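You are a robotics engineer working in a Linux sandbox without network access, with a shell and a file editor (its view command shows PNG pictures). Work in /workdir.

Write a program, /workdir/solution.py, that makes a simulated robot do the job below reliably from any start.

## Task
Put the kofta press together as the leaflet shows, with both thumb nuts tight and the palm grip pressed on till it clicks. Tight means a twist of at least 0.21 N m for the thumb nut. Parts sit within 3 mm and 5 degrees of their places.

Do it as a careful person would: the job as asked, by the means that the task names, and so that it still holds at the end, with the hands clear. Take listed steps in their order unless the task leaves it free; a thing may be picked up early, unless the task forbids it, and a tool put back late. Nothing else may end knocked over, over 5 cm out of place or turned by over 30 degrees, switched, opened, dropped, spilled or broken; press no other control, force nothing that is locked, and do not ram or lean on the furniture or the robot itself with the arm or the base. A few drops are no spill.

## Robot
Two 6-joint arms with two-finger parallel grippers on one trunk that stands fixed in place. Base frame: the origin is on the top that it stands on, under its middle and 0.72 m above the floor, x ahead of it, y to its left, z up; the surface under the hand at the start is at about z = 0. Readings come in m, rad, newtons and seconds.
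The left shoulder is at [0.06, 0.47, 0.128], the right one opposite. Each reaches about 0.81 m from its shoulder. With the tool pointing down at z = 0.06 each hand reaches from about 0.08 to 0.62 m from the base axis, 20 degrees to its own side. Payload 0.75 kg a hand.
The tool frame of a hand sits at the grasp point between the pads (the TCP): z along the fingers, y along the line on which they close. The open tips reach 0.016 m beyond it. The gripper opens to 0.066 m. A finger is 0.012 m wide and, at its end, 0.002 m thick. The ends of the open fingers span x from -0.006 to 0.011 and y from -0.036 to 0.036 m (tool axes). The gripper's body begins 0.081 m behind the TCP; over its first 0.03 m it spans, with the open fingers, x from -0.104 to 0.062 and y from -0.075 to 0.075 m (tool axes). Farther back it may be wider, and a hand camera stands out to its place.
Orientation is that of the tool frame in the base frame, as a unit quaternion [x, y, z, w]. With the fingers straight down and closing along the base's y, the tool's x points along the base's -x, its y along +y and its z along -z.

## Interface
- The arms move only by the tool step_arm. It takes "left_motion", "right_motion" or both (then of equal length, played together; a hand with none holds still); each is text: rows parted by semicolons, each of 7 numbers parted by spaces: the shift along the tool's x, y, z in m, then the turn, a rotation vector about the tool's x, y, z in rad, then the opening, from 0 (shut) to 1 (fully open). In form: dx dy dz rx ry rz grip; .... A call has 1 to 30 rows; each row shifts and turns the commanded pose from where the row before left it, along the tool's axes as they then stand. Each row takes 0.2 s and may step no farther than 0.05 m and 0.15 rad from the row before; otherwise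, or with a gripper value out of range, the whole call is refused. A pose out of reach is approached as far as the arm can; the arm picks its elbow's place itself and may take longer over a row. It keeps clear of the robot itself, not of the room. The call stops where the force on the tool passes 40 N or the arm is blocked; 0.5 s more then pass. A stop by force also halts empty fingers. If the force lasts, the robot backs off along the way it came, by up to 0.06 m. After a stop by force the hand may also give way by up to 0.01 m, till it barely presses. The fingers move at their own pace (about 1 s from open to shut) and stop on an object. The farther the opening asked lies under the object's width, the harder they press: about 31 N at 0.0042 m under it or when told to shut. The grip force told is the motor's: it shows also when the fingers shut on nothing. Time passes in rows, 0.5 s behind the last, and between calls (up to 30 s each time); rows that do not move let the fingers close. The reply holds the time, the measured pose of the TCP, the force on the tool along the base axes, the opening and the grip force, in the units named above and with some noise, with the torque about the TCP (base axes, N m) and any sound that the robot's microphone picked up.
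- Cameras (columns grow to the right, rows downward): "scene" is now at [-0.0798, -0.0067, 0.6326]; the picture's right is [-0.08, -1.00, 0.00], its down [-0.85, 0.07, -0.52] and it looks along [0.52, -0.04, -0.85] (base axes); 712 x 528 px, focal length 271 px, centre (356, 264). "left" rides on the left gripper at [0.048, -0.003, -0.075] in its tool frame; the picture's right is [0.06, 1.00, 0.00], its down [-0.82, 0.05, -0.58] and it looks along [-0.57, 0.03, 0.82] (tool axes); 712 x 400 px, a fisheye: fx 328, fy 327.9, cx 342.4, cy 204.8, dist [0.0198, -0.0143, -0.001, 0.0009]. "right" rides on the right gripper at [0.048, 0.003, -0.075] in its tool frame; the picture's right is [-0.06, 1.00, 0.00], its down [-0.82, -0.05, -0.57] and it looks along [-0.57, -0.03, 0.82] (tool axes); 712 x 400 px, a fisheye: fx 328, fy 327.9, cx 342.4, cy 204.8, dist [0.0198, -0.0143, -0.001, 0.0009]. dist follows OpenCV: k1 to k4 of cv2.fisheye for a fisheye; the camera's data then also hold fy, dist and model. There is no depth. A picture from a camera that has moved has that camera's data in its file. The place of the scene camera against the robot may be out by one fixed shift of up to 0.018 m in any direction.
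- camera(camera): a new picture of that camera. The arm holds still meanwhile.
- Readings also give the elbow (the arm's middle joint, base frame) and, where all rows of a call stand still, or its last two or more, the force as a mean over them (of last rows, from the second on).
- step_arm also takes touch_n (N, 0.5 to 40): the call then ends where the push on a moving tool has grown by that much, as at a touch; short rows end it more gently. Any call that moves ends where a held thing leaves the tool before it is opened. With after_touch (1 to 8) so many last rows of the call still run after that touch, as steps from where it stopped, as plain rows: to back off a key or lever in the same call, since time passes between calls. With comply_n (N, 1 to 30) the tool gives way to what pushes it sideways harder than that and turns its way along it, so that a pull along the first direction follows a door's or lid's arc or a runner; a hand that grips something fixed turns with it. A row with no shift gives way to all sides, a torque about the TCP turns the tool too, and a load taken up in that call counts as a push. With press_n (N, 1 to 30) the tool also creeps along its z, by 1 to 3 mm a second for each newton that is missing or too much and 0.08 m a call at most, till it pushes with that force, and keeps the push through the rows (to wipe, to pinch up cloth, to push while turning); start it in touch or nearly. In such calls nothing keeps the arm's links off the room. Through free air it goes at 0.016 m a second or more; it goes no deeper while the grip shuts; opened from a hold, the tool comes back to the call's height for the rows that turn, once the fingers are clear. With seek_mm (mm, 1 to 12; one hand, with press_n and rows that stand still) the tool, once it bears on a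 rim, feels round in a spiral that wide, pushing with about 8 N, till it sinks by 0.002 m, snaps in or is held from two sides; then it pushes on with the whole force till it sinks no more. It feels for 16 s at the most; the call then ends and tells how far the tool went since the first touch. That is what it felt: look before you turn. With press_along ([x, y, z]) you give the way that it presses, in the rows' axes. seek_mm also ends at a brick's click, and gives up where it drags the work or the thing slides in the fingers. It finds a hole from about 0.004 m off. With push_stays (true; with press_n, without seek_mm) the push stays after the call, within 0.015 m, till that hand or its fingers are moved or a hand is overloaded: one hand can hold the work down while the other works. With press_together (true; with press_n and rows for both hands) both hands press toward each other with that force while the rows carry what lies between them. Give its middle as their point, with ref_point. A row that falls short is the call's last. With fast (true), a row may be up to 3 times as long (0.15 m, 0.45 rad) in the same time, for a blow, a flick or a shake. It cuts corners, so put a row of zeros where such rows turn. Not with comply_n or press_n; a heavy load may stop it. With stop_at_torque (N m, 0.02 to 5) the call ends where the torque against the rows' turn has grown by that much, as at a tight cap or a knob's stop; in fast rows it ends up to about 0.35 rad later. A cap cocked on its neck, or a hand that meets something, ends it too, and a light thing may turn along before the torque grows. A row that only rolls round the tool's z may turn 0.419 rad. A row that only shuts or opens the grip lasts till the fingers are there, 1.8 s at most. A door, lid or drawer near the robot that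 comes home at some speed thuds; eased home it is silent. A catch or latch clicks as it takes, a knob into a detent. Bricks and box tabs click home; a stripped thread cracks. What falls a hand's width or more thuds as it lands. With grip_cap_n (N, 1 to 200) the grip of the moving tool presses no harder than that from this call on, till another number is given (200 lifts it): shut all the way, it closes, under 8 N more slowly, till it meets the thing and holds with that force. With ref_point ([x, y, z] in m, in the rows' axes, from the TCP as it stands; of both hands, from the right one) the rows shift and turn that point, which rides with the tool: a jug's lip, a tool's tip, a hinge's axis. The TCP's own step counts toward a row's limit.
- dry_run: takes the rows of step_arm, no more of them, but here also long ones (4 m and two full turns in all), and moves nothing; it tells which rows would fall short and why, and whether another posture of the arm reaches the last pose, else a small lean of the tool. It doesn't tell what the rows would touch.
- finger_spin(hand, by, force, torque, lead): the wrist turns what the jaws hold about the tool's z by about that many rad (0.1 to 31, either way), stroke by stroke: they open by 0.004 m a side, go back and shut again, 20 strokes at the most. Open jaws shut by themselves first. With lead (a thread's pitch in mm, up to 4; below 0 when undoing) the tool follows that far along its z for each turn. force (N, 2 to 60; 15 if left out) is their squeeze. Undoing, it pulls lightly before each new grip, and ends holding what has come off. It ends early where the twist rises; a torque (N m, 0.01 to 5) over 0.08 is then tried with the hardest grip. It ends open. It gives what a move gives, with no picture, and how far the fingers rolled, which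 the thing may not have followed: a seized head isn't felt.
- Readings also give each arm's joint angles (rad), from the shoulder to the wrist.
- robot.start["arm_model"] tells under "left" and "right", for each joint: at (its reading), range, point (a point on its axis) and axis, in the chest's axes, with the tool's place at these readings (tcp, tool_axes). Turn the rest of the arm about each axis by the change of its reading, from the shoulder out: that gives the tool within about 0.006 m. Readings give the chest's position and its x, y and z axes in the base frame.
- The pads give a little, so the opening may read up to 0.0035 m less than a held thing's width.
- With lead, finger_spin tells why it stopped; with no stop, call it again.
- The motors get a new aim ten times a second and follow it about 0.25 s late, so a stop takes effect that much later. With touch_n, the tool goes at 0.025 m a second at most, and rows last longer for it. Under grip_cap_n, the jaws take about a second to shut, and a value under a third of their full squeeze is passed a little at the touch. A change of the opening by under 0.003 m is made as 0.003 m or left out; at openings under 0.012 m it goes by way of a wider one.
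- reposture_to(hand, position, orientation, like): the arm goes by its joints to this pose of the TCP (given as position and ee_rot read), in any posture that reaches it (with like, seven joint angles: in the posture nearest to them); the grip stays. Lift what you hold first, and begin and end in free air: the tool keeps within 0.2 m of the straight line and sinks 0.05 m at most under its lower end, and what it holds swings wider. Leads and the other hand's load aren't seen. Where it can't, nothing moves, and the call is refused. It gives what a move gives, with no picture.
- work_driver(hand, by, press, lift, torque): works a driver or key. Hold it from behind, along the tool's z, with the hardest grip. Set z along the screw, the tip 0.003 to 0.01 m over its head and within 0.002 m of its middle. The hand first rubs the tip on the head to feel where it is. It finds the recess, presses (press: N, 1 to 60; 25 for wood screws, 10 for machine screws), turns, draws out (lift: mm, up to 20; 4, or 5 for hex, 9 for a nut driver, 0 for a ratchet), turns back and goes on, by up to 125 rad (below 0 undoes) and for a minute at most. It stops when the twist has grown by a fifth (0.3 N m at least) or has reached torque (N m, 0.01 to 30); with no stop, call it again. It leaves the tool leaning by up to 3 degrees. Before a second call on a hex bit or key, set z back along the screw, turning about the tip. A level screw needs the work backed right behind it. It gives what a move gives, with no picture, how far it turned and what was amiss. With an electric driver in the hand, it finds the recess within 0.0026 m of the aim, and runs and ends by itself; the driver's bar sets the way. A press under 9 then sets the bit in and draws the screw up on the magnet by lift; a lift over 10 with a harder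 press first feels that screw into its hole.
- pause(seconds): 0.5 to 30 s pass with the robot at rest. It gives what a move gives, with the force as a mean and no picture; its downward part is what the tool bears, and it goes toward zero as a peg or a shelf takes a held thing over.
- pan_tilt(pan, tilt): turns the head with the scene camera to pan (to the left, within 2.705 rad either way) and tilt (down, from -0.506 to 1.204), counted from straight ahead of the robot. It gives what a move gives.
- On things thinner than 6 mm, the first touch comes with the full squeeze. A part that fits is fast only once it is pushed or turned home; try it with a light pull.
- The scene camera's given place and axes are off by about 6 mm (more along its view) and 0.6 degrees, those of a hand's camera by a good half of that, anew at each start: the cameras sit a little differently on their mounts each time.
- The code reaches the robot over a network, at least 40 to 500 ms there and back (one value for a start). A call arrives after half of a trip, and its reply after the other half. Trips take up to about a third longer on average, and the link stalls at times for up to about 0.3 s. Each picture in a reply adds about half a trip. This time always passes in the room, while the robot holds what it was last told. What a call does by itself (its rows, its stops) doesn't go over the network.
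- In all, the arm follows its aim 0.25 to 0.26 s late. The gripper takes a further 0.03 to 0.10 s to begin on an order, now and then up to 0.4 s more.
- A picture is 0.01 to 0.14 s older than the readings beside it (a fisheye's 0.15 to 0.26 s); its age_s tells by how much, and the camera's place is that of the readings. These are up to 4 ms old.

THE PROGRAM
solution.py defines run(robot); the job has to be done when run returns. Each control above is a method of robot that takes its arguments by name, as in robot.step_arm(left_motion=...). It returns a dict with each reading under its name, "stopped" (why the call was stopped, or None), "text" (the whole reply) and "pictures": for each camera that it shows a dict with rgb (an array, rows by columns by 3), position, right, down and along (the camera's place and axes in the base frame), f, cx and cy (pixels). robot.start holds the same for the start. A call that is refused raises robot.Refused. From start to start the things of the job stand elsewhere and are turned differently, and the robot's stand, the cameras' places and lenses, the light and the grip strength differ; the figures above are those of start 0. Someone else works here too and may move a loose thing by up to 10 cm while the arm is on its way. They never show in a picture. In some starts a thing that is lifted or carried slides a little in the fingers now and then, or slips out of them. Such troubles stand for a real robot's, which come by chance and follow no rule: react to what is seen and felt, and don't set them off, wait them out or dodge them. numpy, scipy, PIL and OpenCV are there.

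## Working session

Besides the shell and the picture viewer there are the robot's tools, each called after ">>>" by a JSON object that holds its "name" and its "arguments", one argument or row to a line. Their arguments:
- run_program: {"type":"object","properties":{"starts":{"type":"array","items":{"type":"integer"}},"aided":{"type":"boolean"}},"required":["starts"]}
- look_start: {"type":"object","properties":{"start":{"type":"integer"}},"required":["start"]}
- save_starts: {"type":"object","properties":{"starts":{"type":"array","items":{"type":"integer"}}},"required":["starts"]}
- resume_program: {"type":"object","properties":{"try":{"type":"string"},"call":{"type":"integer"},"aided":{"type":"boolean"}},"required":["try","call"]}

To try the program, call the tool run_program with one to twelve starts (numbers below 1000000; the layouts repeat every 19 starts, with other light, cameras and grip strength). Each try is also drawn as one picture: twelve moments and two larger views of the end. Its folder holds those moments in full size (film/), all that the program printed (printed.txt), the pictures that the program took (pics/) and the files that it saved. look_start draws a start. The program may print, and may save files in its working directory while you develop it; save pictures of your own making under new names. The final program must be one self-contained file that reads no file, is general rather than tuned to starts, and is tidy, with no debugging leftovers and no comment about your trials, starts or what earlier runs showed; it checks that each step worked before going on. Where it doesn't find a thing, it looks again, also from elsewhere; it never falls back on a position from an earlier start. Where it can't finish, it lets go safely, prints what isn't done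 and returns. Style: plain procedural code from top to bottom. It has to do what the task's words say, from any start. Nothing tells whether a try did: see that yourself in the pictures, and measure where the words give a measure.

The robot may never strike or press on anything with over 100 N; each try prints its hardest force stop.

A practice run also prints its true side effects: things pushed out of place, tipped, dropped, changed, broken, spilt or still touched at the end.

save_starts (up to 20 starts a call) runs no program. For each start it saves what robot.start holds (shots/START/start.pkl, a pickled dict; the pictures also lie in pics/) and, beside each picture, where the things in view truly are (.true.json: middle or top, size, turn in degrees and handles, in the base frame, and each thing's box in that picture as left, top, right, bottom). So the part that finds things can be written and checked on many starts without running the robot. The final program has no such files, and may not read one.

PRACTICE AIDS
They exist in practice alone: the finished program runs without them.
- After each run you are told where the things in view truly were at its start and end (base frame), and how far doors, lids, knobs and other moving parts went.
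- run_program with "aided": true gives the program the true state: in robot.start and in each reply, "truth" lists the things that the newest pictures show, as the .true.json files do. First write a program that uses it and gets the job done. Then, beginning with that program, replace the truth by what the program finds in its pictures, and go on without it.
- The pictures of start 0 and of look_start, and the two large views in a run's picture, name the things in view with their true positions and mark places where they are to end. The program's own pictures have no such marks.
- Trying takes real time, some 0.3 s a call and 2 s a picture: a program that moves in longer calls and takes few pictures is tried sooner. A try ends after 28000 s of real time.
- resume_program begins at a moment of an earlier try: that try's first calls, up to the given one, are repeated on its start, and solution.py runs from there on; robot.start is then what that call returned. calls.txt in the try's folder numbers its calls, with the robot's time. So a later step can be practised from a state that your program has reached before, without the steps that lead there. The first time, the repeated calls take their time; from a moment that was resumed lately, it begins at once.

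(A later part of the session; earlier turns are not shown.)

>>> {"name": "run_program", "arguments": {
  "starts": [0,1,3,4,5,6,7,8,9,12,13,14],
  "aided": true
}}

```text
start 0: the program ran to its end; ended at 1759 s after 992 calls; force stops 0; side effects: none; picture: runs/021_start0/film.png
truly, at the start (base frame, m): press base middle [0.343, 0.095, 0.096], turned 116.0 degrees; drip cup middle [0.478, -0.216, 0.01], turned -94.0 degrees; leg sleeve middle [0.366, 0.428, 0.025], turned 159.0 degrees; leg sleeve middle [0.298, 0.338, 0.037], turned -17.0 degrees; ring cradle middle [0.397, 0.3, 0.02], turned -73.0 degrees; brass nozzle middle [0.181, 0.136, 0.022], turned -52.0 degrees; steel barrel middle [0.229, -0.361, 0.04], turned -124.0 degrees; piston middle [0.327, -0.197, 0.066], turned -39.0 degrees; barrel guide middle [0.318, -0.085, 0.009], turned 175.0 degrees; yoke bar middle [0.483, 0.326, 0.02], turned -73.0 degrees; thumb nut middle [0.476, 0.066, 0.007], turned -165.0 degrees; thumb nut middle [0.238, -0.06, 0.007], turned -123.0 degrees; palm grip middle [0.501, 0.171, 0.014], turned 151.0 degrees; wooden rest middle [0.435, 0.312, 0.008], turned -73.0 degrees; drying board middle [0.252, 0.364, 0.022], turned -77.0 degrees; leaflet middle [0.671, 0.357, 0.133], turned -93.0 degrees
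truly, at the end (base frame, m): press base middle [0.3, 0.14, 0.096], turned 104.0 degrees; drip cup middle [0.3, 0.139, 0.026], turned -10.0 degrees; leg sleeve middle [0.315, 0.08, 0.041], turned 21.0 degrees; leg sleeve middle [0.285, 0.2, 0.041], turned 44.0 degrees; ring cradle middle [0.3, 0.14, 0.07], turned -76.0 degrees; brass nozzle middle [0.3, 0.14, 0.068], turned -24.0 degrees; steel barrel middle [0.299, 0.14, 0.118], turned 113.0 degrees; barrel guide middle [0.3, 0.14, 0.159], turned 171.0 degrees; yoke bar middle [0.3, 0.14, 0.172], turned -76.0 degrees; thumb nut middle [0.285, 0.2, 0.182], turned -45.0 degrees; thumb nut middle [0.315, 0.08, 0.184], turned 92.0 degrees; palm grip middle [0.3, 0.14, 0.212], turned 138.0 degrees; drying board middle [0.252, 0.364, 0.022], turned -77.0 degrees
The press is assembled.
cpu 161

start 1: the program ran to its end; ended at 969 s after 406 calls; force stops 0; side effects: none; picture: runs/021_start1/film.png
truly, at the start (base frame, m): press base middle [0.412, -0.152, 0.096], turned -174.0 degrees; drip cup middle [0.214, -0.02, 0.01], turned -141.0 degrees; leg sleeve middle [0.318, 0.143, 0.025], turned 138.0 degrees; leg sleeve middle [0.354, 0.084, 0.025], turned -133.0 degrees; ring cradle middle [0.376, 0.288, 0.02], turned -77.0 degrees; brass nozzle middle [0.203, 0.296, 0.035], turned -133.0 degrees; steel barrel middle [0.244, 0.084, 0.04], turned 171.0 degrees; piston middle [0.225, -0.281, 0.066], turned -179.0 degrees; barrel guide middle [0.441, -0.294, 0.009], turned -26.0 degrees; yoke bar middle [0.464, 0.308, 0.02], turned -77.0 degrees; thumb nut middle [0.225, -0.156, 0.007], turned 79.0 degrees; thumb nut middle [0.296, 0.023, 0.007], turned 87.0 degrees; palm grip middle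 [0.028, -0.24, 0.014], turned -34.0 degrees; wooden rest middle [0.415, 0.297, 0.008], turned -77.0 degrees; drying board middle [0.188, 0.288, 0.022], turned -120.0 degrees; leaflet middle [0.624, 0.28, 0.133], turned -89.0 degrees
truly, at the end (base frame, m): press base middle [0.395, -0.158, 0.096], turned -177.0 degrees; drip cup middle [0.395, -0.158, 0.026], turned -176.0 degrees; leg sleeve middle [0.333, -0.161, 0.041], turned -16.0 degrees; leg sleeve middle [0.457, -0.155, 0.041], turned -165.0 degrees; ring cradle middle [0.395, -0.158, 0.07], turned -177.0 degrees; brass nozzle middle [0.203, 0.296, 0.035], turned -133.0 degrees; steel barrel middle [0.244, 0.084, 0.04], turned 171.0 degrees; piston middle [0.225, -0.281, 0.066], turned -179.0 degrees; barrel guide middle [0.441, -0.294, 0.009], turned -26.0 degrees; yoke bar middle [0.464, 0.308, 0.02], turned -77.0 degrees; thumb nut middle [0.225, -0.156, 0.007], turned 79.0 degrees; thumb nut middle [0.296, 0.023, 0.007], turned 87.0 degrees; palm grip middle [0.028, -0.24, 0.014], turned -34.0 degrees; drying board middle [0.188, 0.288, 0.022], turned -120.0 degrees; wooden rest middle [0.415, 0.297, 0.008], turned -77.0 degrees
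Trouble: the nozzle is not where it was
Trouble: the nozzle is not where it was
Trouble: the nozzle is not where it was
Trouble: the nozzle is not where it was
Trouble: the nozzle is not where it was
Trouble: the nozzle is not where it was
Not done: fitting the nozzle, fitting the barrel, fitting the piston, fitting the guide, fitting the yoke, fitting the nut, fitting the nut 2, tightening the nuts, pressing on the palm grip
cpu 105

start 3: the program ran to its end; ended at 1874 s after 910 calls; force stops 0; side effects: none; picture: runs/021_start3/film.png
truly, at the start (base frame, m): press base middle [0.291, -0.099, 0.096], turned 70.0 degrees; drip cup middle [0.605, -0.152, 0.01], turned -73.0 degrees; leg sleeve middle [0.498, -0.037, 0.025], turned 113.0 degrees; leg sleeve middle [0.533, -0.101, 0.025], turned -157.0 degrees; ring cradle middle [0.431, 0.174, 0.02], turned -68.0 degrees; brass nozzle middle [0.173, 0.334, 0.022], turned -12.0 degrees; steel barrel middle [0.472, -0.321, 0.04], turned 87.0 degrees; piston middle [0.192, -0.275, 0.066], turned -57.0 degrees; barrel guide middle [0.297, -0.475, 0.009], turned -52.0 degrees; yoke bar middle [0.515, 0.207, 0.02], turned -68.0 degrees; thumb nut middle [0.469, -0.431, 0.007], turned 91.0 degrees; thumb nut middle [0.32, -0.32, 0.007], turned -108.0 degrees; palm grip middle [0.648, -0.372, 0.014], turned 145.0 degrees; drying board middle [0.255, 0.194, 0.022], turned -69.0 degrees; wooden rest middle [0.468, 0.189, 0.008], turned -68.0 degrees; leaflet middle [0.708, 0.199, 0.133], turned -84.0 degrees
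truly, at the end (base frame, m): press base middle [0.291, -0.099, 0.096], turned 70.0 degrees; drip cup middle [0.291, -0.099, 0.026], turned 102.0 degrees; leg sleeve middle [0.27, -0.157, 0.041], turned 156.0 degrees; leg sleeve middle [0.312, -0.041, 0.041], turned -152.0 degrees; ring cradle middle [0.291, -0.099, 0.07], turned -110.0 degrees; brass nozzle middle [0.291, -0.098, 0.068], turned -167.0 degrees; steel barrel middle [0.291, -0.099, 0.118], turned 126.0 degrees; piston middle [0.291, -0.099, 0.144], turned -64.0 degrees; barrel guide middle [0.291, -0.1, 0.159], turned 2.0 degrees; yoke bar middle [0.291, -0.099, 0.172], turned -110.0 degrees; thumb nut middle [0.312, -0.041, 0.182], turned -57.0 degrees; thumb nut middle [0.27, -0.157, 0.183], turned 6.0 degrees; palm grip middle [0.291, -0.099, 0.212], turned 21.0 degrees
Trouble: the grip is not where it was
Trouble: the base is not where it was
The press is assembled.
cpu 157

start 4: the program ran to its end; ended at 2088 s after 1086 calls; force stops 1, the hardest at 46 N; side effects: none; picture: runs/021_start4/film.png
truly, at the start (base frame, m): press base middle [0.393, 0.051, 0.096], turned -22.0 degrees; drip cup middle [0.622, -0.056, 0.01], turned 154.0 degrees; leg sleeve middle [0.237, 0.046, 0.025], turned -179.0 degrees; leg sleeve middle [0.199, 0.335, 0.037], turned -40.0 degrees; ring cradle middle [0.441, 0.296, 0.02], turned -97.0 degrees; brass nozzle middle [0.229, 0.123, 0.022], turned -77.0 degrees; steel barrel middle [0.461, -0.461, 0.04], turned 4.0 degrees; piston middle [0.386, -0.15, 0.066], turned -116.0 degrees; barrel guide middle [0.391, -0.299, 0.009], turned -115.0 degrees; yoke bar middle [0.53, 0.285, 0.02], turned -97.0 degrees; thumb nut middle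 [0.178, -0.071, 0.007], turned 162.0 degrees; thumb nut middle [0.546, -0.278, 0.007], turned 2.0 degrees; palm grip middle [0.525, -0.112, 0.014], turned 40.0 degrees; drying board middle [0.255, 0.323, 0.022], turned -56.0 degrees; wooden rest middle [0.481, 0.291, 0.008], turned -97.0 degrees; leaflet middle [0.687, 0.324, 0.133], turned -89.0 degrees
truly, at the end (base frame, m): press base middle [0.34, -0.123, 0.096], turned -60.0 degrees; drip cup middle [0.341, -0.123, 0.026], turned 137.0 degrees; leg sleeve middle [0.371, -0.177, 0.041], turned -173.0 degrees; leg sleeve middle [0.309, -0.07, 0.041], turned 170.0 degrees; ring cradle middle [0.34, -0.123, 0.07], turned 120.0 degrees; brass nozzle middle [0.341, -0.123, 0.068], turned -61.0 degrees; steel barrel middle [0.341, -0.123, 0.118], turned 83.0 degrees; piston middle [0.341, -0.123, 0.144], turned -81.0 degrees; barrel guide middle [0.34, -0.123, 0.159], turned -61.0 degrees; yoke bar middle [0.34, -0.124, 0.172], turned 119.0 degrees; thumb nut middle [0.371, -0.177, 0.183], turned -167.0 degrees; thumb nut middle [0.31, -0.069, 0.182], turned -139.0 degrees; palm grip middle [0.34, -0.123, 0.212], turned 32.0 degrees; drying board middle [0.255, 0.323, 0.022], turned -56.0 degrees
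Trouble: the right arm was stopped: stopped in row 4 (right hand): the held thing left the tool; the commanded pose is now the measured one
Trouble: the nut 2 is not where it was
Trouble: the nut 2 is not where it was
Trouble: no free way for the right arm
Trouble: no free way for the right arm
The press is assembled.
cpu 215

start 5: the program ran to its end; ended at 2274 s after 982 calls; force stops 0; side effects: none; picture: runs/021_start5/film.png
truly, at the start (base frame, m): press base middle [0.415, 0.064, 0.096], turned -90.0 degrees; drip cup middle [0.487, -0.112, 0.01], turned -152.0 degrees; leg sleeve middle [0.469, 0.473, 0.025], turned -41.0 degrees; leg sleeve middle [0.289, -0.007, 0.025], turned 71.0 degrees; ring cradle middle [0.438, 0.326, 0.02], turned -89.0 degrees; brass nozzle middle [0.25, 0.171, 0.022], turned -62.0 degrees; steel barrel middle [0.567, -0.011, 0.04], turned 34.0 degrees; piston middle [0.612, -0.225, 0.066], turned 63.0 degrees; barrel guide middle [0.415, -0.295, 0.009], turned -116.0 degrees; yoke bar middle [0.528, 0.327, 0.02], turned -89.0 degrees; thumb nut middle [0.259, 0.046, 0.007], turned 152.0 degrees; thumb nut middle [0.426, -0.208, 0.007], turned 101.0 degrees; palm grip middle [0.191, -0.262, 0.014], turned -67.0 degrees; wooden rest middle [0.478, 0.327, 0.008], turned -89.0 degrees; drying board middle [0.325, 0.39, 0.022], turned -90.0 degrees
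truly, at the end (base frame, m): press base middle [0.366, 0.118, 0.096], turned -126.0 degrees; drip cup middle [0.366, 0.118, 0.026], turned -37.0 degrees; leg sleeve middle [0.402, 0.168, 0.041], turned -47.0 degrees; leg sleeve middle [0.33, 0.068, 0.041], turned 79.0 degrees; ring cradle middle [0.366, 0.118, 0.07], turned -126.0 degrees; brass nozzle middle [0.366, 0.119, 0.068], turned -68.0 degrees; steel barrel middle [0.366, 0.118, 0.118], turned -46.0 degrees; piston middle [0.366, 0.118, 0.144], turned 134.0 degrees; barrel guide middle [0.366, 0.118, 0.16], turned 163.0 degrees; yoke bar middle [0.366, 0.118, 0.172], turned 54.0 degrees; thumb nut middle [0.403, 0.167, 0.194], turned -104.0 degrees; thumb nut middle [0.33, 0.067, 0.19], turned 21.0 degrees; palm grip middle [0.191, -0.262, 0.014], turned -67.0 degrees; drying board middle [0.325, 0.39, 0.022], turned -90.0 degrees
Trouble: the nut 2 can't be found
Trouble: the nut 2 can't be found
Trouble: the nut 2 can't be found
Trouble: the nut 2 can't be found
Trouble: the nut 2 can't be found
Trouble: the nut 2 can't be found
Not done: fitting the nut 2, tightening the nuts, pressing on the palm grip
cpu 223

start 6: the program ran to its end; ended at 1680 s after 922 calls; force stops 0; side effects: none; picture: runs/021_start6/film.png
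truly, at the start (base frame, m): press base middle [0.545, 0.024, 0.096], turned 173.0 degrees; drip cup middle [0.242, -0.098, 0.01], turned 129.0 degrees; leg sleeve middle [0.362, 0.029, 0.025], turned 8.0 degrees; leg sleeve middle [0.595, 0.297, 0.025], turned -141.0 degrees; ring cradle middle [0.425, 0.292, 0.02], turned -88.0 degrees; brass nozzle middle [0.424, 0.448, 0.022], turned 4.0 degrees; steel barrel middle [0.263, 0.156, 0.04], turned 73.0 degrees; piston middle [0.431, -0.1, 0.066], turned -13.0 degrees; barrel guide middle [0.367, -0.249, 0.009], turned 162.0 degrees; yoke bar middle [0.515, 0.295, 0.02], turned -88.0 degrees; thumb nut middle [0.508, -0.248, 0.007], turned -78.0 degrees; thumb nut middle [0.44, -0.165, 0.007], turned -50.0 degrees; palm grip middle [0.304, 0.036, 0.014], turned -13.0 degrees; drying board middle [0.325, 0.34, 0.022], turned -90.0 degrees; wooden rest middle [0.465, 0.293, 0.008], turned -88.0 degrees; leaflet middle [0.727, 0.355, 0.133], turned -91.0 degrees
truly, at the end (base frame, m): press base middle [0.364, 0.076, 0.096], turned -138.0 degrees; drip cup middle [0.364, 0.076, 0.026], turned 177.0 degrees; leg sleeve middle [0.319, 0.035, 0.041], turned 46.0 degrees; leg sleeve middle [0.41, 0.118, 0.041], turned -164.0 degrees; ring cradle middle [0.365, 0.076, 0.07], turned -138.0 degrees; brass nozzle middle [0.364, 0.076, 0.068], turned -102.0 degrees; steel barrel middle [0.365, 0.077, 0.118], turned 41.0 degrees; piston middle [0.365, 0.076, 0.144], turned 59.0 degrees; barrel guide middle [0.365, 0.077, 0.16], turned 26.0 degrees; yoke bar middle [0.364, 0.076, 0.173], turned -138.0 degrees; thumb nut middle [0.319, 0.034, 0.19], turned -79.0 degrees; thumb nut middle [0.41, 0.118, 0.181], turned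 -61.0 degrees; palm grip middle [0.127, 0.137, 0.014], turned -44.0 degrees; drying board middle [0.325, 0.34, 0.022], turned -90.0 degrees
Trouble: the cup isn't in its place
Trouble: the right arm was stopped on its way: stopped in row 9 (right hand): the held thing left the tool; the commanded pose is now the measured one
Trouble: the nut is not where it was
Trouble: the nut is not where it was
Trouble: the nut is not where it was
Trouble: the nut is not where it was
Trouble: the nut is not where it was
Trouble: the nut is not where it was
Not done: tightening the nuts, pressing on the palm grip
cpu 231

start 7: the program ran to its end; ended at 1790 s after 938 calls; force stops 0; side effects: none; picture: runs/021_start7/film.png
truly, at the start (base frame, m): press base middle [0.226, -0.053, 0.096], turned -27.0 degrees; drip cup middle [0.537, -0.133, 0.01], turned -2.0 degrees; leg sleeve middle [0.294, 0.262, 0.037], turned -131.0 degrees; leg sleeve middle [0.241, 0.126, 0.025], turned 37.0 degrees; ring cradle middle [0.388, 0.307, 0.02], turned -98.0 degrees; brass nozzle middle [0.175, 0.361, 0.022], turned -117.0 degrees; steel barrel middle [0.311, -0.318, 0.04], turned 73.0 degrees; piston middle [0.333, 0.084, 0.066], turned 173.0 degrees; barrel guide middle [0.34, -0.213, 0.009], turned 172.0 degrees; yoke bar middle [0.478, 0.295, 0.02], turned -98.0 degrees; thumb nut middle [0.448, -0.18, 0.007], turned 174.0 degrees; thumb nut middle [0.615, -0.05, 0.007], turned -67.0 degrees; palm grip middle [0.421, 0.018, 0.014], turned 19.0 degrees; drying board middle [0.279, 0.316, 0.022], turned -90.0 degrees; wooden rest middle [0.428, 0.301, 0.008], turned -98.0 degrees; leaflet middle [0.682, 0.299, 0.133], turned -88.0 degrees
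truly, at the end (base frame, m): press base middle [0.226, -0.054, 0.096], turned -27.0 degrees; drip cup middle [0.226, -0.055, 0.026], turned 123.0 degrees; leg sleeve middle [0.281, -0.083, 0.041], turned 147.0 degrees; leg sleeve middle [0.172, -0.026, 0.041], turned 53.0 degrees; ring cradle middle [0.226, -0.055, 0.07], turned 153.0 degrees; brass nozzle middle [0.226, -0.055, 0.068], turned -8.0 degrees; steel barrel middle [0.225, -0.055, 0.118], turned 152.0 degrees; barrel guide middle [0.225, -0.055, 0.159], turned -140.0 degrees; yoke bar middle [0.226, -0.055, 0.172], turned 152.0 degrees; thumb nut middle [0.281, -0.083, 0.183], turned -8.0 degrees; thumb nut middle [0.171, -0.026, 0.182], turned 75.0 degrees; palm grip middle [0.225, -0.054, 0.212], turned 26.0 degrees; drying board middle [0.279, 0.316, 0.022], turned -90.0 degrees; wooden rest middle [0.428, 0.301, 0.008], turned -98.0 degrees
Trouble: the base is not where it was
The press is assembled.
cpu 154

start 8: the program ran to its end; ended at 1702 s after 974 calls; force stops 1, the hardest at 41 N; side effects: none; picture: runs/021_start8/film.png
truly, at the start (base frame, m): press base middle [0.322, 0.005, 0.096], turned 141.0 degrees; drip cup middle [0.215, -0.171, 0.01], turned -30.0 degrees; leg sleeve middle [0.244, 0.365, 0.025], turned 119.0 degrees; leg sleeve middle [0.44, 0.136, 0.025], turned -24.0 degrees; ring cradle middle [0.289, 0.242, 0.02], turned -83.0 degrees; brass nozzle middle [0.058, 0.15, 0.022], turned -102.0 degrees; steel barrel middle [0.137, 0.04, 0.04], turned -158.0 degrees; piston middle [0.087, -0.168, 0.066], turned -15.0 degrees; barrel guide middle [0.228, -0.482, 0.009], turned 78.0 degrees; yoke bar middle [0.379, 0.253, 0.02], turned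 -83.0 degrees; thumb nut middle [0.342, -0.323, 0.007], turned -174.0 degrees; thumb nut middle [0.291, -0.14, 0.007], turned 52.0 degrees; palm grip middle [0.082, -0.331, 0.014], turned -34.0 degrees; wooden rest middle [0.329, 0.247, 0.008], turned -83.0 degrees; leaflet middle [0.576, 0.257, 0.133], turned -89.0 degrees; drying board middle [0.093, 0.238, 0.022], turned -62.0 degrees
truly, at the end (base frame, m): press base middle [0.461, -0.18, 0.096], turned 112.0 degrees; drip cup middle [0.461, -0.18, 0.026], turned -118.0 degrees; leg sleeve middle [0.437, -0.122, 0.041], turned -126.0 degrees; leg sleeve middle [0.485, -0.237, 0.041], turned 7.0 degrees; ring cradle middle [0.46, -0.18, 0.07], turned -68.0 degrees; brass nozzle middle [0.46, -0.18, 0.068], turned 131.0 degrees; steel barrel middle [0.46, -0.18, 0.118], turned -172.0 degrees; piston middle [0.46, -0.18, 0.144], turned -88.0 degrees; barrel guide middle [0.46, -0.18, 0.159], turned -113.0 degrees; yoke bar middle [0.461, -0.18, 0.172], turned 112.0 degrees; thumb nut middle [0.484, -0.237, 0.183], turned -79.0 degrees; thumb nut middle [0.437, -0.122, 0.182], turned -140.0 degrees; palm grip middle [0.46, -0.18, 0.212], turned 102.0 degrees
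Trouble: the nut 2 is not where it was
Trouble: the right arm was stopped on its way: stopped in row 7 (right hand): the force on the tool passed its limit at 41 N (the readings are from after the stop); the commanded pose is now the measured one
The press is assembled.
cpu 173

start 9: the program ran to its end; ended at 1776 s after 797 calls; force stops 1, the hardest at 77 N; side effects: none; picture: runs/021_start9/film.png
truly, at the start (base frame, m): press base middle [0.332, -0.094, 0.096], turned 175.0 degrees; drip cup middle [0.3, 0.094, 0.01], turned -160.0 degrees; leg sleeve middle [0.488, 0.385, 0.025], turned 160.0 degrees; leg sleeve middle [0.472, 0.02, 0.025], turned -122.0 degrees; ring cradle middle [0.463, 0.243, 0.02], turned -102.0 degrees; brass nozzle middle [0.211, 0.42, 0.022], turned 29.0 degrees; steel barrel middle [0.311, -0.227, 0.04], turned 157.0 degrees; piston middle [0.121, -0.296, 0.066], turned -54.0 degrees; barrel guide middle [0.455, -0.222, 0.009], turned 88.0 degrees; yoke bar middle [0.551, 0.225, 0.02], turned -102.0 degrees; thumb nut middle [0.581, -0.098, 0.007], turned -172.0 degrees; thumb nut middle [0.427, -0.334, 0.007], turned -123.0 degrees; palm grip middle [0.628, -0.197, 0.014], turned 167.0 degrees; drying board middle [0.24, 0.266, 0.022], turned -85.0 degrees; wooden rest middle [0.502, 0.235, 0.008], turned -102.0 degrees; leaflet middle [0.714, 0.234, 0.133], turned -94.0 degrees
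truly, at the end (base frame, m): press base middle [0.332, -0.094, 0.096], turned 175.0 degrees; drip cup middle [0.332, -0.094, 0.026], turned -75.0 degrees; leg sleeve middle [0.27, -0.088, 0.041], turned -53.0 degrees; leg sleeve middle [0.394, -0.1, 0.041], turned -117.0 degrees; ring cradle middle [0.333, -0.094, 0.07], turned 175.0 degrees; brass nozzle middle [0.333, -0.095, 0.068], turned 129.0 degrees; steel barrel middle [0.333, -0.094, 0.118], turned 152.0 degrees; piston middle [0.333, -0.095, 0.144], turned 77.0 degrees; barrel guide middle [0.334, -0.095, 0.16], turned 108.0 degrees; yoke bar middle [0.333, -0.094, 0.172], turned 153.0 degrees; thumb nut middle [0.581, -0.098, 0.007], turned -172.0 degrees; thumb nut middle [0.427, -0.334, 0.007], turned -123.0 degrees; palm grip middle [0.628, -0.197, 0.014], turned 167.0 degrees; drying board middle [0.24, 0.266, 0.022], turned -85.0 degrees
Trouble: the left arm was stopped: stopped in row 2 (left hand): the force on the tool passed its limit at 77 N (the readings are from after the stop); the commanded pose is now the measured one
Trouble: the yoke can't be found
Trouble: the yoke can't be found
Trouble: the yoke can't be found
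Trouble: the yoke can't be found
Trouble: the yoke can't be found
Not done: fitting the yoke, fitting the nut, fitting the nut 2, tightening the nuts, pressing on the palm grip
cpu 195

start 12: the program ran to its end; ended at 2093 s after 847 calls; force stops 0; side effects: none; picture: runs/021_start12/film.png
truly, at the start (base frame, m): press base middle [0.298, 0.121, 0.096], turned 102.0 degrees; drip cup middle [0.671, 0.031, 0.01], turned 133.0 degrees; leg sleeve middle [0.254, 0.395, 0.025], turned 93.0 degrees; leg sleeve middle [0.417, 0.279, 0.009], turned 85.0 degrees; ring cradle middle [0.447, 0.394, 0.02], turned -85.0 degrees; brass nozzle middle [0.283, 0.52, 0.022], turned -148.0 degrees; steel barrel middle [0.371, -0.079, 0.04], turned 69.0 degrees; piston middle [0.275, -0.223, 0.066], turned -101.0 degrees; barrel guide middle [0.417, -0.23, 0.009], turned -51.0 degrees; yoke bar middle [0.537, 0.401, 0.02], turned -85.0 degrees; thumb nut middle [0.531, 0.079, 0.007], turned 98.0 degrees; thumb nut middle [0.463, -0.008, 0.007], turned -43.0 degrees; palm grip middle [0.512, -0.125, 0.014], turned -3.0 degrees; drying board middle [0.336, 0.384, 0.022], turned -90.0 degrees; wooden rest middle [0.487, 0.397, 0.008], turned -85.0 degrees; leaflet middle [0.698, 0.485, 0.133], turned -94.0 degrees
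truly, at the end (base frame, m): press base middle [0.298, 0.122, 0.096], turned 102.0 degrees; drip cup middle [0.298, 0.122, 0.026], turned -170.0 degrees; leg sleeve middle [0.285, 0.182, 0.041], turned 139.0 degrees; leg sleeve middle [0.31, 0.061, 0.041], turned 139.0 degrees; ring cradle middle [0.297, 0.122, 0.07], turned -78.0 degrees; brass nozzle middle [0.297, 0.122, 0.068], turned 159.0 degrees; steel barrel middle [0.297, 0.121, 0.119], turned 77.0 degrees; piston middle [0.296, 0.12, 0.145], turned 28.0 degrees; barrel guide middle [0.296, 0.12, 0.16], turned -113.0 degrees; yoke bar middle [0.296, 0.119, 0.182], turned -75.0 degrees; thumb nut middle [0.531, 0.079, 0.007], turned 98.0 degrees; thumb nut middle [0.403, 0.047, 0.007], turned -43.0 degrees; palm grip middle [0.512, -0.125, 0.014], turned -3.0 degrees; drying board middle [0.336, 0.384, 0.022], turned -90.0 degrees; wooden rest middle [0.487, 0.397, 0.008], turned -85.0 degrees
Trouble: the yoke can't be found
Trouble: the yoke can't be found
Trouble: the yoke can't be found
Trouble: the yoke can't be found
Trouble: the yoke can't be found
Trouble: the yoke can't be found
Not done: fitting the yoke, fitting the nut, fitting the nut 2, tightening the nuts, pressing on the palm grip
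cpu 209

start 13: the program ran to its end; ended at 2258 s after 981 calls; force stops 1, the hardest at 41 N; side effects: none; picture: runs/021_start13/film.png
truly, at the start (base frame, m): press base middle [0.347, -0.136, 0.096], turned 132.0 degrees; drip cup middle [0.232, -0.473, 0.01], turned 159.0 degrees; leg sleeve middle [0.263, 0.17, 0.009], turned -93.0 degrees; leg sleeve middle [0.321, 0.335, 0.009], turned 9.0 degrees; ring cradle middle [0.45, 0.192, 0.02], turned -76.0 degrees; brass nozzle middle [0.223, 0.134, 0.022], turned -93.0 degrees; steel barrel middle [0.264, -0.354, 0.04], turned 147.0 degrees; piston middle [0.471, -0.348, 0.066], turned 17.0 degrees; barrel guide middle [0.4, -0.574, 0.009], turned -134.0 degrees; yoke bar middle [0.537, 0.214, 0.02], turned -76.0 degrees; thumb nut middle [0.499, -0.225, 0.007], turned 105.0 degrees; thumb nut middle [0.522, -0.043, 0.007], turned -173.0 degrees; palm grip middle [0.619, -0.092, 0.014], turned 95.0 degrees; drying board middle [0.335, 0.185, 0.022], turned -88.0 degrees; wooden rest middle [0.489, 0.202, 0.008], turned -76.0 degrees; leaflet middle [0.713, 0.181, 0.133], turned -89.0 degrees
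truly, at the end (base frame, m): press base middle [0.357, -0.132, 0.096], turned 123.0 degrees; drip cup middle [0.357, -0.131, 0.026], turned 145.0 degrees; leg sleeve middle [0.39, -0.183, 0.041], turned 24.0 degrees; leg sleeve middle [0.323, -0.08, 0.041], turned -64.0 degrees; ring cradle middle [0.357, -0.132, 0.07], turned 123.0 degrees; brass nozzle middle [0.358, -0.132, 0.068], turned -108.0 degrees; steel barrel middle [0.358, -0.131, 0.118], turned -172.0 degrees; piston middle [0.358, -0.131, 0.144], turned 45.0 degrees; barrel guide middle [0.358, -0.132, 0.159], turned -66.0 degrees; yoke bar middle [0.357, -0.132, 0.172], turned -57.0 degrees; thumb nut middle [0.39, -0.184, 0.182], turned -106.0 degrees; thumb nut middle [0.323, -0.08, 0.183], turned -59.0 degrees; palm grip middle [0.357, -0.132, 0.212], turned 115.0 degrees
Trouble: no hand can take the sleeve 2
Trouble: the nut 2 is not where it was
Trouble: the right arm was stopped on its way: stopped in row 3 (right hand): the force on the tool passed its limit at 41 N (the readings are from after the stop); the commanded pose is now the measured one
The press is assembled.
cpu 227

start 14: the program ran to its end; ended at 1727 s after 939 calls; force stops 0; side effects: none; picture: runs/021_start14/film.png
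truly, at the start (base frame, m): press base middle [0.373, 0.043, 0.096], turned 105.0 degrees; drip cup middle [0.216, -0.122, 0.01], turned 136.0 degrees; leg sleeve middle [0.412, 0.388, 0.025], turned -139.0 degrees; leg sleeve middle [0.108, 0.074, 0.037], turned 134.0 degrees; ring cradle middle [0.267, 0.248, 0.02], turned -98.0 degrees; brass nozzle middle [0.038, 0.221, 0.021], turned 87.0 degrees; steel barrel middle [0.531, -0.071, 0.04], turned 134.0 degrees; piston middle [0.194, -0.224, 0.066], turned 5.0 degrees; barrel guide middle [0.299, -0.388, 0.009], turned 101.0 degrees; yoke bar middle [0.356, 0.236, 0.02], turned -98.0 degrees; thumb nut middle [0.256, -0.315, 0.007], turned 127.0 degrees; thumb nut middle [0.157, 0.008, 0.007], turned -3.0 degrees; palm grip middle [0.481, -0.237, 0.014], turned 99.0 degrees; wooden rest middle [0.307, 0.243, 0.008], turned -98.0 degrees; drying board middle [0.102, 0.185, 0.022], turned -108.0 degrees; leaflet middle [0.616, 0.218, 0.133], turned -94.0 degrees
truly, at the end (base frame, m): press base middle [0.302, 0.039, 0.096], turned 62.0 degrees; drip cup middle [0.302, 0.039, 0.026], turned 137.0 degrees; leg sleeve middle [0.332, 0.094, 0.041], turned -25.0 degrees; leg sleeve middle [0.272, -0.016, 0.041], turned 173.0 degrees; ring cradle middle [0.302, 0.039, 0.07], turned -119.0 degrees; brass nozzle middle [0.301, 0.039, 0.068], turned -145.0 degrees; steel barrel middle [0.302, 0.039, 0.118], turned 167.0 degrees; piston middle [0.302, 0.039, 0.144], turned -159.0 degrees; barrel guide middle [0.302, 0.039, 0.159], turned -84.0 degrees; yoke bar middle [0.301, 0.039, 0.172], turned -119.0 degrees; thumb nut middle [0.272, -0.016, 0.183], turned -29.0 degrees; thumb nut middle [0.331, 0.093,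 0.182], turned 173.0 degrees; palm grip middle [0.302, 0.039, 0.212], turned 0.0 degrees
Trouble: the base is not where it was
Trouble: the base is not where it was
The press is assembled.
cpu 189
```

```bash
cd /workdir && for s in 0 3 4 7 8 13 14; do echo "== $s"; grep -E "tight nut|heard|CLICK" runs/021_start$s/log.txt | cut -c1-110 | sed 's/  */ /g' | tr '\n' '|'; echo; done; cat lg.sh lw.sh
```

```text
== 0
 776 tight nut 2 (0.515, np.float64(2.430185185185184))| 820 tight nut (0.39, np.float64(1.77537037037037))| 878 tight nut 2 (0.245, np.float64(0.14444444444444443))| 906 tight nut (0.395, np.float64(0.6135185185185186))| 920 tight nut 2 (0.46499999999999997, np.float64(0.145))| 941 tight nut (0.39, np.float64(0.6531481481481481))| 941 CLICK_GRIP | 988 >> step_arm ['heard: snap']|
== 3
 722 tight nut 2 (0.405, np.float64(1.359814814814814))| 793 tight nut (0.37, np.float64(2.8512962962962947))| 812 tight nut 2 (0.545, np.float64(0.5553703703703704))| 812 CLICK_GRIP | 823 CLICK_GRIP | 864 CLICK_GRIP | 906 >> step_arm ['heard: snap']|
== 4
 910 tight nut 2 (0.325, np.float64(1.1162962962962961))| 981 tight nut (0.31, np.float64(2.0199999999999996))| 999 tight nut 2 (0.45, np.float64(0.3464814814814815))|1019 tight nut (0.39, np.float64(0.6516666666666666))|1035 tight nut 2 (0.495, np.float64(0.3575925925925926))|1035 CLICK_GRIP |1082 >> step_arm ['heard: snap', 'stops so far: 1, the hardest at 46 N']|
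== 7
 806 tight nut 2 (0.395, np.float64(1.612222222222222))| 869 tight nut (0.355, np.float64(1.8496296296296293))| 884 tight nut 2 (0.44, np.float64(0.145))| 884 CLICK_GRIP | 934 >> step_arm ['heard: snap']|
== 8
 856 tight nut 2 (0.4, np.float64(1.648333333333333))| 904 tight nut (0.395, np.float64(1.9366666666666659))| 918 tight nut 2 (0.59, np.float64(0.145))| 918 CLICK_GRIP | 970 >> step_arm ['heard: snap', 'stops so far: 1, the hardest at 41 N']|
== 13
 828 tight nut 2 (0.375, np.float64(1.9590740740740746))| 897 tight nut (0.39, np.float64(3.4798148148148136))| 929 tight nut 2 (0.365, np.float64(0.24222222222222223))| 929 CLICK_GRIP | 977 >> step_arm ['heard: snap', 'stops so far: 1, the hardest at 41 N']|
== 14
 780 tight nut 2 (0.405, np.float64(0.8805555555555558))| 827 tight nut (0.4, np.float64(2.4785185185185186))| 844 tight nut 2 (0.41000000000000003, np.float64(0.1398148148148148))| 844 CLICK_GRIP | 886 CLICK_GRIP | 935 >> step_arm ['heard: snap']|
#!/bin/bash
# lg.sh run [from-pattern] [lines] [grep-v]
f=$(ls -d /workdir/runs/$1*|head -1)/log.txt
sed -n "/${2:-.}/,\$p" $f | grep -Ev "${4:-XXXX}" | grep -Ev '^ *(File|~|\^|try:|raise)' | sed 's/  */ /g; s/\[ /[/g; s/ \]/]/g; s/ t0\/0//g' | cut -c1-${5:-200} | head -${3:-60}
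#!/bin/bash
# lw.sh run from to [grep-v] : log lines by call number, short
f=$(ls -d /workdir/runs/$1*|head -1)/log.txt
awk -v a=$2 -v b=$3 '$1+0>=a && $1+0<=b' $f | grep -Ev "${4:-XXXX}" | sed 's/  */ /g; s/\[ /[/g; s/ \]/]/g; s/ t0\/0//g; s/ trim \[[^]]*\]//; s/steer //; s/miss //; s/-0\. /0 /g; s/\. / /g; s/\.\]/]/g; s/; base:\([0-9.]*\) e[^;]*;/; base:\1/' | cut -c1-${5:-150}
```

```bash
cd /workdir && cat src/i_locate.py src/g_search.py
```

```text
# ---------------------------------------------------------------- keeping track of things

VIEWS = [(yaw, tilt) for yaw in (0, 40, -40, 80, -80) for tilt in (0, 20, 40, -15)]
SWEEP = [(0.35, 0), (0.15, 0.2), (0.15, -0.2), (0.35, 0.35), (0.35, -0.35), (0.58, 0), (0.58, 0.35), (0.58, -0.35),
         (0.3, 0.58), (0.3, -0.58)]


def scene_view():
    for hand in SIDE:
        park(hand)
    return picture("scene")


def close_view(point, name, skip=0):
    """A picture of a point from close by. Each skip gives another viewpoint."""
    hands = sorted(SIDE, key=lambda hand: abs(distance_from(hand, point) - 0.4))
    first = 4 * skip % len(VIEWS)
    viewpoints = hands, point, (0.22, 0.28, 0.34), VIEWS[first:] + VIEWS[:first]
    return visit(*viewpoints, [name]) or visit(*viewpoints, W.things)


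def fit_base(view):
    """Fits the base, which may have been pushed. Returns its share of edges found."""
    in_view = look_up(view.lit, project(view, apply(inverse(eye_pose(view, W.x)), centre_of("base"))))
    return best_fit(view, "base", [(0.0, 0 * SHIFTED)] + [(0.1, SHIFTED), (0.22, 7 * SHIFTED)] * int(in_view))


def review(view, names):
    """Finds again those of the things that are lost or have left their places. Returns whether one is missing."""
    for name in names:
        if name not in W.things or (W.things[name].holder is None and is_gone(view, name)):
            if not find(view, name):
                W.things.pop(name, None)
    return any(name not in W.things for name in names)


def review_table():
    view = scene_view()
    if fit_base(view) < 0.55:
        former = heading(pose_of("base"))
        find(view, "base")
        if abs(wrap(heading(pose_of("base")) - former)) > np.pi / 2:
            W.things["base"].anchor = W.things["base"].anchor @ turn("z", np.pi)
    if "leaflet" not in W.things or is_gone(view, "leaflet"):
        find_leaflet(view)
    review(view, NAMES[1:])


def locate_base():
    for skip in range(3):
        view = close_view(pose_of("base")[:3, 3] + UP * 0.1, "base", skip)
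        if view and fit_base(view) > 0.55:
            return view
        review_table()
    raise Trouble("the base can't be made out")


def find_on_base(view, name, highest=0.2, need=0.6):
    """Looks for a part at its place in the press, and on the way down to it. Returns the share of its edges found."""
    return best_fit(view, name, [
        (0.06 * (height > 0), (moved(place.pose, UP * height), spread_of(1.5, 3, 2, 1), "base", middle_of(name.split()[0])[2]))
        for place in places_on_base(name)[::len(YAWS)]
        for height in np.arange(0, min(highest, place.entries[0]) + 5 * MM, 9 * MM)], need)


def sweep_for(name):
    """Looks over the table with the hands' cameras, for a part that the head doesn't see."""
    for x, y in SWEEP:
        view = close_view(np.array([x, y, 0.06]), name)
        if view and find(view, name) > 0.55:
            return
        W.things.pop(name, None)


def locate(name):
    """Makes sure from close by of how a part lies, and that the things round it are still there."""
    for attempt in range(4):
        if name not in W.things:
            sweep_for(name) if attempt == 2 else review_table()
        point = centre_of(name) if name in W.things else None
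        view = None if point is None else close_view(point, name, attempt)
        if view:
            fit_base(view)
            on_base = W.things[name].holder == "base"
            share = find_on_base(view, name) if on_base else find(view, name, around(view, point, 0.13))
            if share > 0.55 or (share and attempt == 3):
                near = [other for other in NAMES[1:] if other in W.things and np.linalg.norm(centre_of(other) - point) < 0.22]
                if review(view, [other for other in near if other != name]):
                    review_table()
                return
            if attempt or not share:
                del W.things[name]
    raise Trouble(f"the {name} can't be found")


# ---------------------------------------------------------------- finding things

CELL = 2.5 * MM
GROUND = np.stack([*np.mgrid[-0.15:1.1:CELL, -0.85:0.85:CELL], np.zeros((500, 680))], -1)
COLOURS = {  # the logarithms of red over green, blue over green and brightness, less the table's; and their spreads
    "table": ((-0.02, 0.0, 0.0), (0.06, 0.06, 0.17)), "steel": ((0.0, 0.03, -0.5), (0.07, 0.07, 0.22)),
    "red": ((0.86, 0.16, -0.24), (0.14, 0.07, 0.3)), "wood": ((0.39, -0.09, -0.05), (0.06, 0.06, 0.35)),
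    "white": ((0.17, 0.19, 0.36), (0.06, 0.06, 0.25)), "black": ((0.14, 0.21, -0.55), (0.06, 0.06, 0.25)),
    "brass": ((0.42, -0.52, -0.3), (0.13, 0.17, 0.45)), "brown": ((0.46, 0.08, -0.2), (0.1, 0.06, 0.3))}
LOOKS = {  # the colour of each thing, and the tilts at which it can come to rest; the largest things first
    "base": ("red", (0,)), "board": ("wood", (0,)), "rest": ("wood", (0,)),
    "cradle": ("white", (0,)), "yoke": ("red", (0,)), "nozzle": ("brass", (0, 57, 180)),
    "guide": ("black", (0, 90, 180)), "piston": ("white", (0, 99.6)), "cup": ("white", (0, 90, 180)),
    "grip": ("brown", (0, 48, 180)), "nut": ("brass", (0, 90, 180)), "sleeve": ("black", (0, 90)),
    "barrel": ("steel", (0, 90))}
MISTAKEN_FOR = {"barrel": tuple(COLOURS), "grip": ("red", "brass")}
BARREL_MOUTH = tube(25.5, 0, 79, 80)  # the barrel's wall mirrors the table
TWINS = ("sleeve", "nut")
NAMES = [kind + number for kind in LOOKS for number in ("", " 2")[:1 + (kind in TWINS)]]
SHIFTED = np.array([4 * MM, 4 * MM, 0, 0, 0, 3 * DEG])
TIPPED = np.array([5 * MM, 5 * MM, 5 * MM, 6 * DEG, 6 * DEG, 4 * DEG])


def colour_maps(view):
    """For each colour, how likely the camera sees it where it looks at each point of the table's plane."""
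    if not hasattr(view, "colours"):
        view.eye = eye_pose(view, W.x)
        local = apply(inverse(view.eye), GROUND)
        pixels = project(view, local).astype(np.float32)
        seen = (look_up(view.free, pixels) > 0) & (local[..., 2] > 0.02)
        logs = np.log(cv2.remap(view.image, pixels, None, cv2.INTER_LINEAR) + 8)
        tone = logs @ np.array([[1, 0, 1 / 3], [-1, -1, 1 / 3], [0, 1, 1 / 3]], np.float32)
        middle = seen & (np.abs(GROUND[..., 0] - 0.3) < 0.35) & (np.abs(GROUND[..., 1]) < 0.6)
        green = middle & (tone[..., :2].max(-1) < -0.02)
        tone -= np.median(tone[green], 0) if green.any() else 0
        odds = {colour: (1 + (((tone - np.float32(mean)) / np.float32(spread)) ** 2).sum(-1) / 4) ** -4
                for colour, (mean, spread) in COLOURS.items()}
        total = sum(odds.values()) + 0.001
        view.colours = {colour: odd / total * seen for colour, odd in odds.items()}
        view.colours["steel"] = np.maximum(view.colours["steel"], 0.7 * (seen - view.colours["table"]))
    return view.colours


def table_top(view):
    """The cells of the ground that belong to the table, or that something on it may hide."""
    bare = cv2.erode((colour_maps(view)["table"] > 0.7).astype(np.uint8), np.ones((9, 9)))
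    corners = cv2.boxPoints(cv2.minAreaRect(cv2.findNonZero(bare)))
    return cv2.dilate(cv2.fillConvexPoly(bare, corners.astype(int), 1), np.ones((7, 7)))


def shadow(view, pieces, T):
    """The patch of the ground that the pieces of a thing hide, without its thin rods: the first cell, and a mask."""
    eye, pieces = view.eye[:3, 3], [piece for piece in pieces if piece.half[:2].max() > 6 * MM]
    signs = np.array(list(itertools.product((-1, 1), repeat=3)))
    corners = apply(T, np.vstack([piece.centre + signs * piece.half for piece in pieces]))
    cast = eye + (corners - eye) * eye[2] / (eye[2] - corners[:, 2:]).clip(0.03)
    cells = ((cast - GROUND[0, 0])[:, :2] / CELL).astype(int)
    low = (cells.min(0) - 4).clip(0, np.array(GROUND.shape[:2]) - 2)
    high = np.maximum(cells.max(0) + 5, low + 2)
    patch = GROUND[low[0]:high[0], low[1]:high[1]]
    mask = hidden(eye, patch.reshape(-1, 3) - UP * 2 * MM, [(T, pieces)])
    return low, mask.reshape(patch.shape[:2]).astype(np.uint8)


def coloured_pieces(kind, T):
    return [BARREL_MOUTH] if kind == "barrel" and lean(T) < 0.1 else SHAPES[kind]


def resting(kind, tilt, yaw):
    """The pose of a thing that rests at a tilt, its middle over the origin."""
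    T = turn("z", yaw) @ turn("y", tilt * DEG)
    if SHAPES[kind][0].profile is None:
        return moved(T, -apply(T, middle_of(kind)) * [1, 1, 0])
    r, z = np.vstack([piece.profile for piece in SHAPES[kind] if piece.profile is not None]).T
    lowest = (z * T[2, 2] - r * np.sin(tilt * DEG)).min() if tilt else 0.0
    return moved(T, -apply(T, middle_of(kind)) * [1, 1, 0] - UP * lowest)


def middle_of(kind):
    return SHAPES[kind][0].centre


def centre_of(name):
    return apply(pose_of(name), middle_of(W.things[name].kind))


def floors_under(kind, point, doubt):
    """The heights of the surfaces that a thing may rest on when its middle is within doubt of point."""
    floors = {0.0}
    for name, height in (("board", 12 * MM), ("base", 16 * MM), ("rest", 16 * MM)):
        if name in W.things and kind in GRASPS:
            spot = apply(inverse(pose_of(name)), point * [1, 1, 0] + UP * 8 * MM)
            gap = min(piece_distance(piece, spot) for piece in SHAPES[name]) - (40 * MM if kind in BARS else 0)
            floors |= {height} if gap < doubt else set()
            floors -= {0.0} if gap < 10 * MM - doubt and (name == "rest") == (kind in BARS) else set()
    return floors


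def lay_on(view, paint, kind, T, reach):
    """Shifts a thing by up to reach cells, to where it covers the most of the paint and least paint lies round it."""
    pieces = coloured_pieces(kind, T)
    low, mask = shadow(view, pieces, T)
    rim = cv2.dilate(mask, np.ones((7, 7))) - cv2.dilate(mask, np.ones((3, 3)))
    template = (mask / (mask.sum() + 10) - 0.6 * rim / (rim.sum() + 10)).astype(np.float32)
    window = cv2.getRectSubPix(paint, tuple(np.add(mask.shape, 2 * reach)[::-1].tolist()),
                               tuple((low + (np.array(mask.shape) - 1) / 2)[::-1].tolist()))
    _, score, _, spot = cv2.minMaxLoc(cv2.matchTemplate(window, template, cv2.TM_CCORR))
    way = (np.array(spot[::-1]) - reach) * CELL * (1 - apply(T, pieces[0].centre)[2] / view.eye[2, 3])
    return score, moved(T, [*way, 0])


def paint_for(view, name):
    """Where the colour of a thing shows on the table and is not accounted for by another."""
    kind = name.split()[0]
    paint = (colour_maps(view)[LOOKS[kind][0]] * W.table).astype(np.float32)
    for other, thing in W.things.items():
        if other != name and (other == "leaflet" or LOOKS[thing.kind][0] in (LOOKS[kind][0], *MISTAKEN_FOR.get(kind, ()))):
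            low, mask = shadow(view, SHAPES[thing.kind], pose_of(other))
            paint[low[0]:low[0] + mask.shape[0], low[1]:low[1] + mask.shape[1]] *= 1 - cv2.dilate(mask, np.ones((5, 5)))
    return paint


def guesses_for(view, name, within):
    """Poses in which a thing would explain a patch of its colour, each with how well it does, the best first."""
    kind, paint = name.split()[0], paint_for(view, name)
    size, tilts = int(SHAPES[kind][0].half.max() / CELL), LOOKS[kind][1]
    blurred, eye, guesses = cv2.blur(paint, (size + 2,) * 2), view.eye[:3, 3], []
    blurred = (blurred - 0.7 * cv2.blur(paint, (5 * size,) * 2)) * within
    for _ in range(2 if size > 30 else 5):
        _, height, _, cell = cv2.minMaxLoc(blurred)
        if height < 0.08:
            break
        cv2.circle(blurred, cell, 2 * size + 4, 0, -1)
        spot = GROUND[cell[::-1]]
        for tilt in tilts:
            is_round = tilt % 180 == 0 and kind in GRASPS and kind not in BARS
            for floor in floors_under(kind, spot, 0.06):
                poses = [resting(kind, tilt, yaw) for yaw in ([0.0] if is_round else YAWS)]
                over = spot + (eye - spot) * (floor + apply(poses[0], middle_of(kind))[2]) / eye[2]
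                score, T = max((lay_on(view, paint, kind, moved(T, [*over[:2], floor]), size + 12) for T in poses),
                               key=lambda laid: laid[0])
                score, T = max((lay_on(view, paint, kind, moved(T, 0, UP * more * DEG), 4)
                                for more in ([0] if is_round else (-5, 0, 5))), key=lambda laid: laid[0])
                if floor in floors_under(kind, apply(T, middle_of(kind)), 5 * MM):
                    guesses.append((score - 0.15 * (tilt != tilts[0]), T))
    return sorted(guesses, key=lambda guess: -guess[0])


def find(view, name, within=True, need=0.55):
    """Looks for a thing where it was, then in all the ways that it can rest. Returns the share of its edges found.

    Where its edges don't show but its colour does, it is noted there, roughly.
    """
    known = [(0.0, SHIFTED)] if name in W.things else []
    share = best_fit(view, name, known, 0.8)
    if not share:
        guesses = [guess for guess in guesses_for(view, name, within)[:10] if guess[0] > 0.2]
        share = best_fit(view, name, known + [(guesses[0][0] - score, (T, spread_of(5, 0.3, 0.1, 3)))
                                              for score, T in guesses], need)
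        if not share and guesses and guesses[0][0] > 0.3:
            put(name, guesses[0][1], spread_of(8, 0.3, 0.1, 5))
            tie_to(view, name)
            share = 0.01
        if view.camera in SIDE and name in PARTS and 0 < share < 0.6:
            share = best_fit(view, name, [(0.0, TIPPED)], 0.72) or share
    return share


def is_gone(view, name):
    """Whether the bare table shows where a thing should be."""
    bare, T = colour_maps(view)["table"], pose_of(name)
    low, mask = shadow(view, coloured_pieces(W.things[name].kind, T), T)
    return (bare[low[0]:low[0] + mask.shape[0], low[1]:low[1] + mask.shape[1]] * mask).sum() > 0.5 * mask.sum() + 1


def around(view, point, radius):
    """The cells of the ground that a thing within radius of point may hide."""
    eye = eye_pose(view, W.x)[:3, 3]
    scale = eye[2] / max(0.03, eye[2] - point[2])
    return np.linalg.norm(GROUND - eye - (point - eye) * scale, axis=-1) < radius * scale


def find_leaflet(view):
    """Notes the leaflet, which is only in the way, by the near edge of the largest white patch."""
    def outlines(mask):
        return cv2.findContours(mask, cv2.RETR_EXTERNAL, cv2.CHAIN_APPROX_NONE)[0]

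    white = cv2.morphologyEx((colour_maps(view)["white"] > 0.3).astype(np.uint8), cv2.MORPH_CLOSE, np.ones((9, 9)))
    white = cv2.morphologyEx(cv2.fillPoly(white, outlines(white), 1), cv2.MORPH_OPEN, np.ones((29, 29)))
    for outline in sorted(outlines(white), key=len)[-1:]:
        columns, rows = cv2.approxPolyDP(cv2.convexHull(outline), 4, True)[:, 0].T
        corners = GROUND[rows, columns]
        a, b = min(zip(corners, np.roll(corners, 1, 0)), key=lambda ends: (ends[0] + ends[1])[0] - abs(ends[0] - ends[1])[1])
        yaw = np.arctan((b - a)[0] / (a - b)[1])
        put("leaflet", shift(*(a + b) / 2) @ turn("z", yaw) @ turn("y", 20 * DEG), spread_of(15, 0, 0, 3))
```

```bash
cd /workdir && ./lg.sh 021_start1/ "ASSEMBLE nozzle" 40 "steer" 190 2>/dev/null || true; ls runs | tail -14
```

```text
019_start3
020_start3
021_start0
021_start1
021_start12
021_start13
021_start14
021_start3
021_start4
021_start5
021_start6
021_start7
021_start8
021_start9
```

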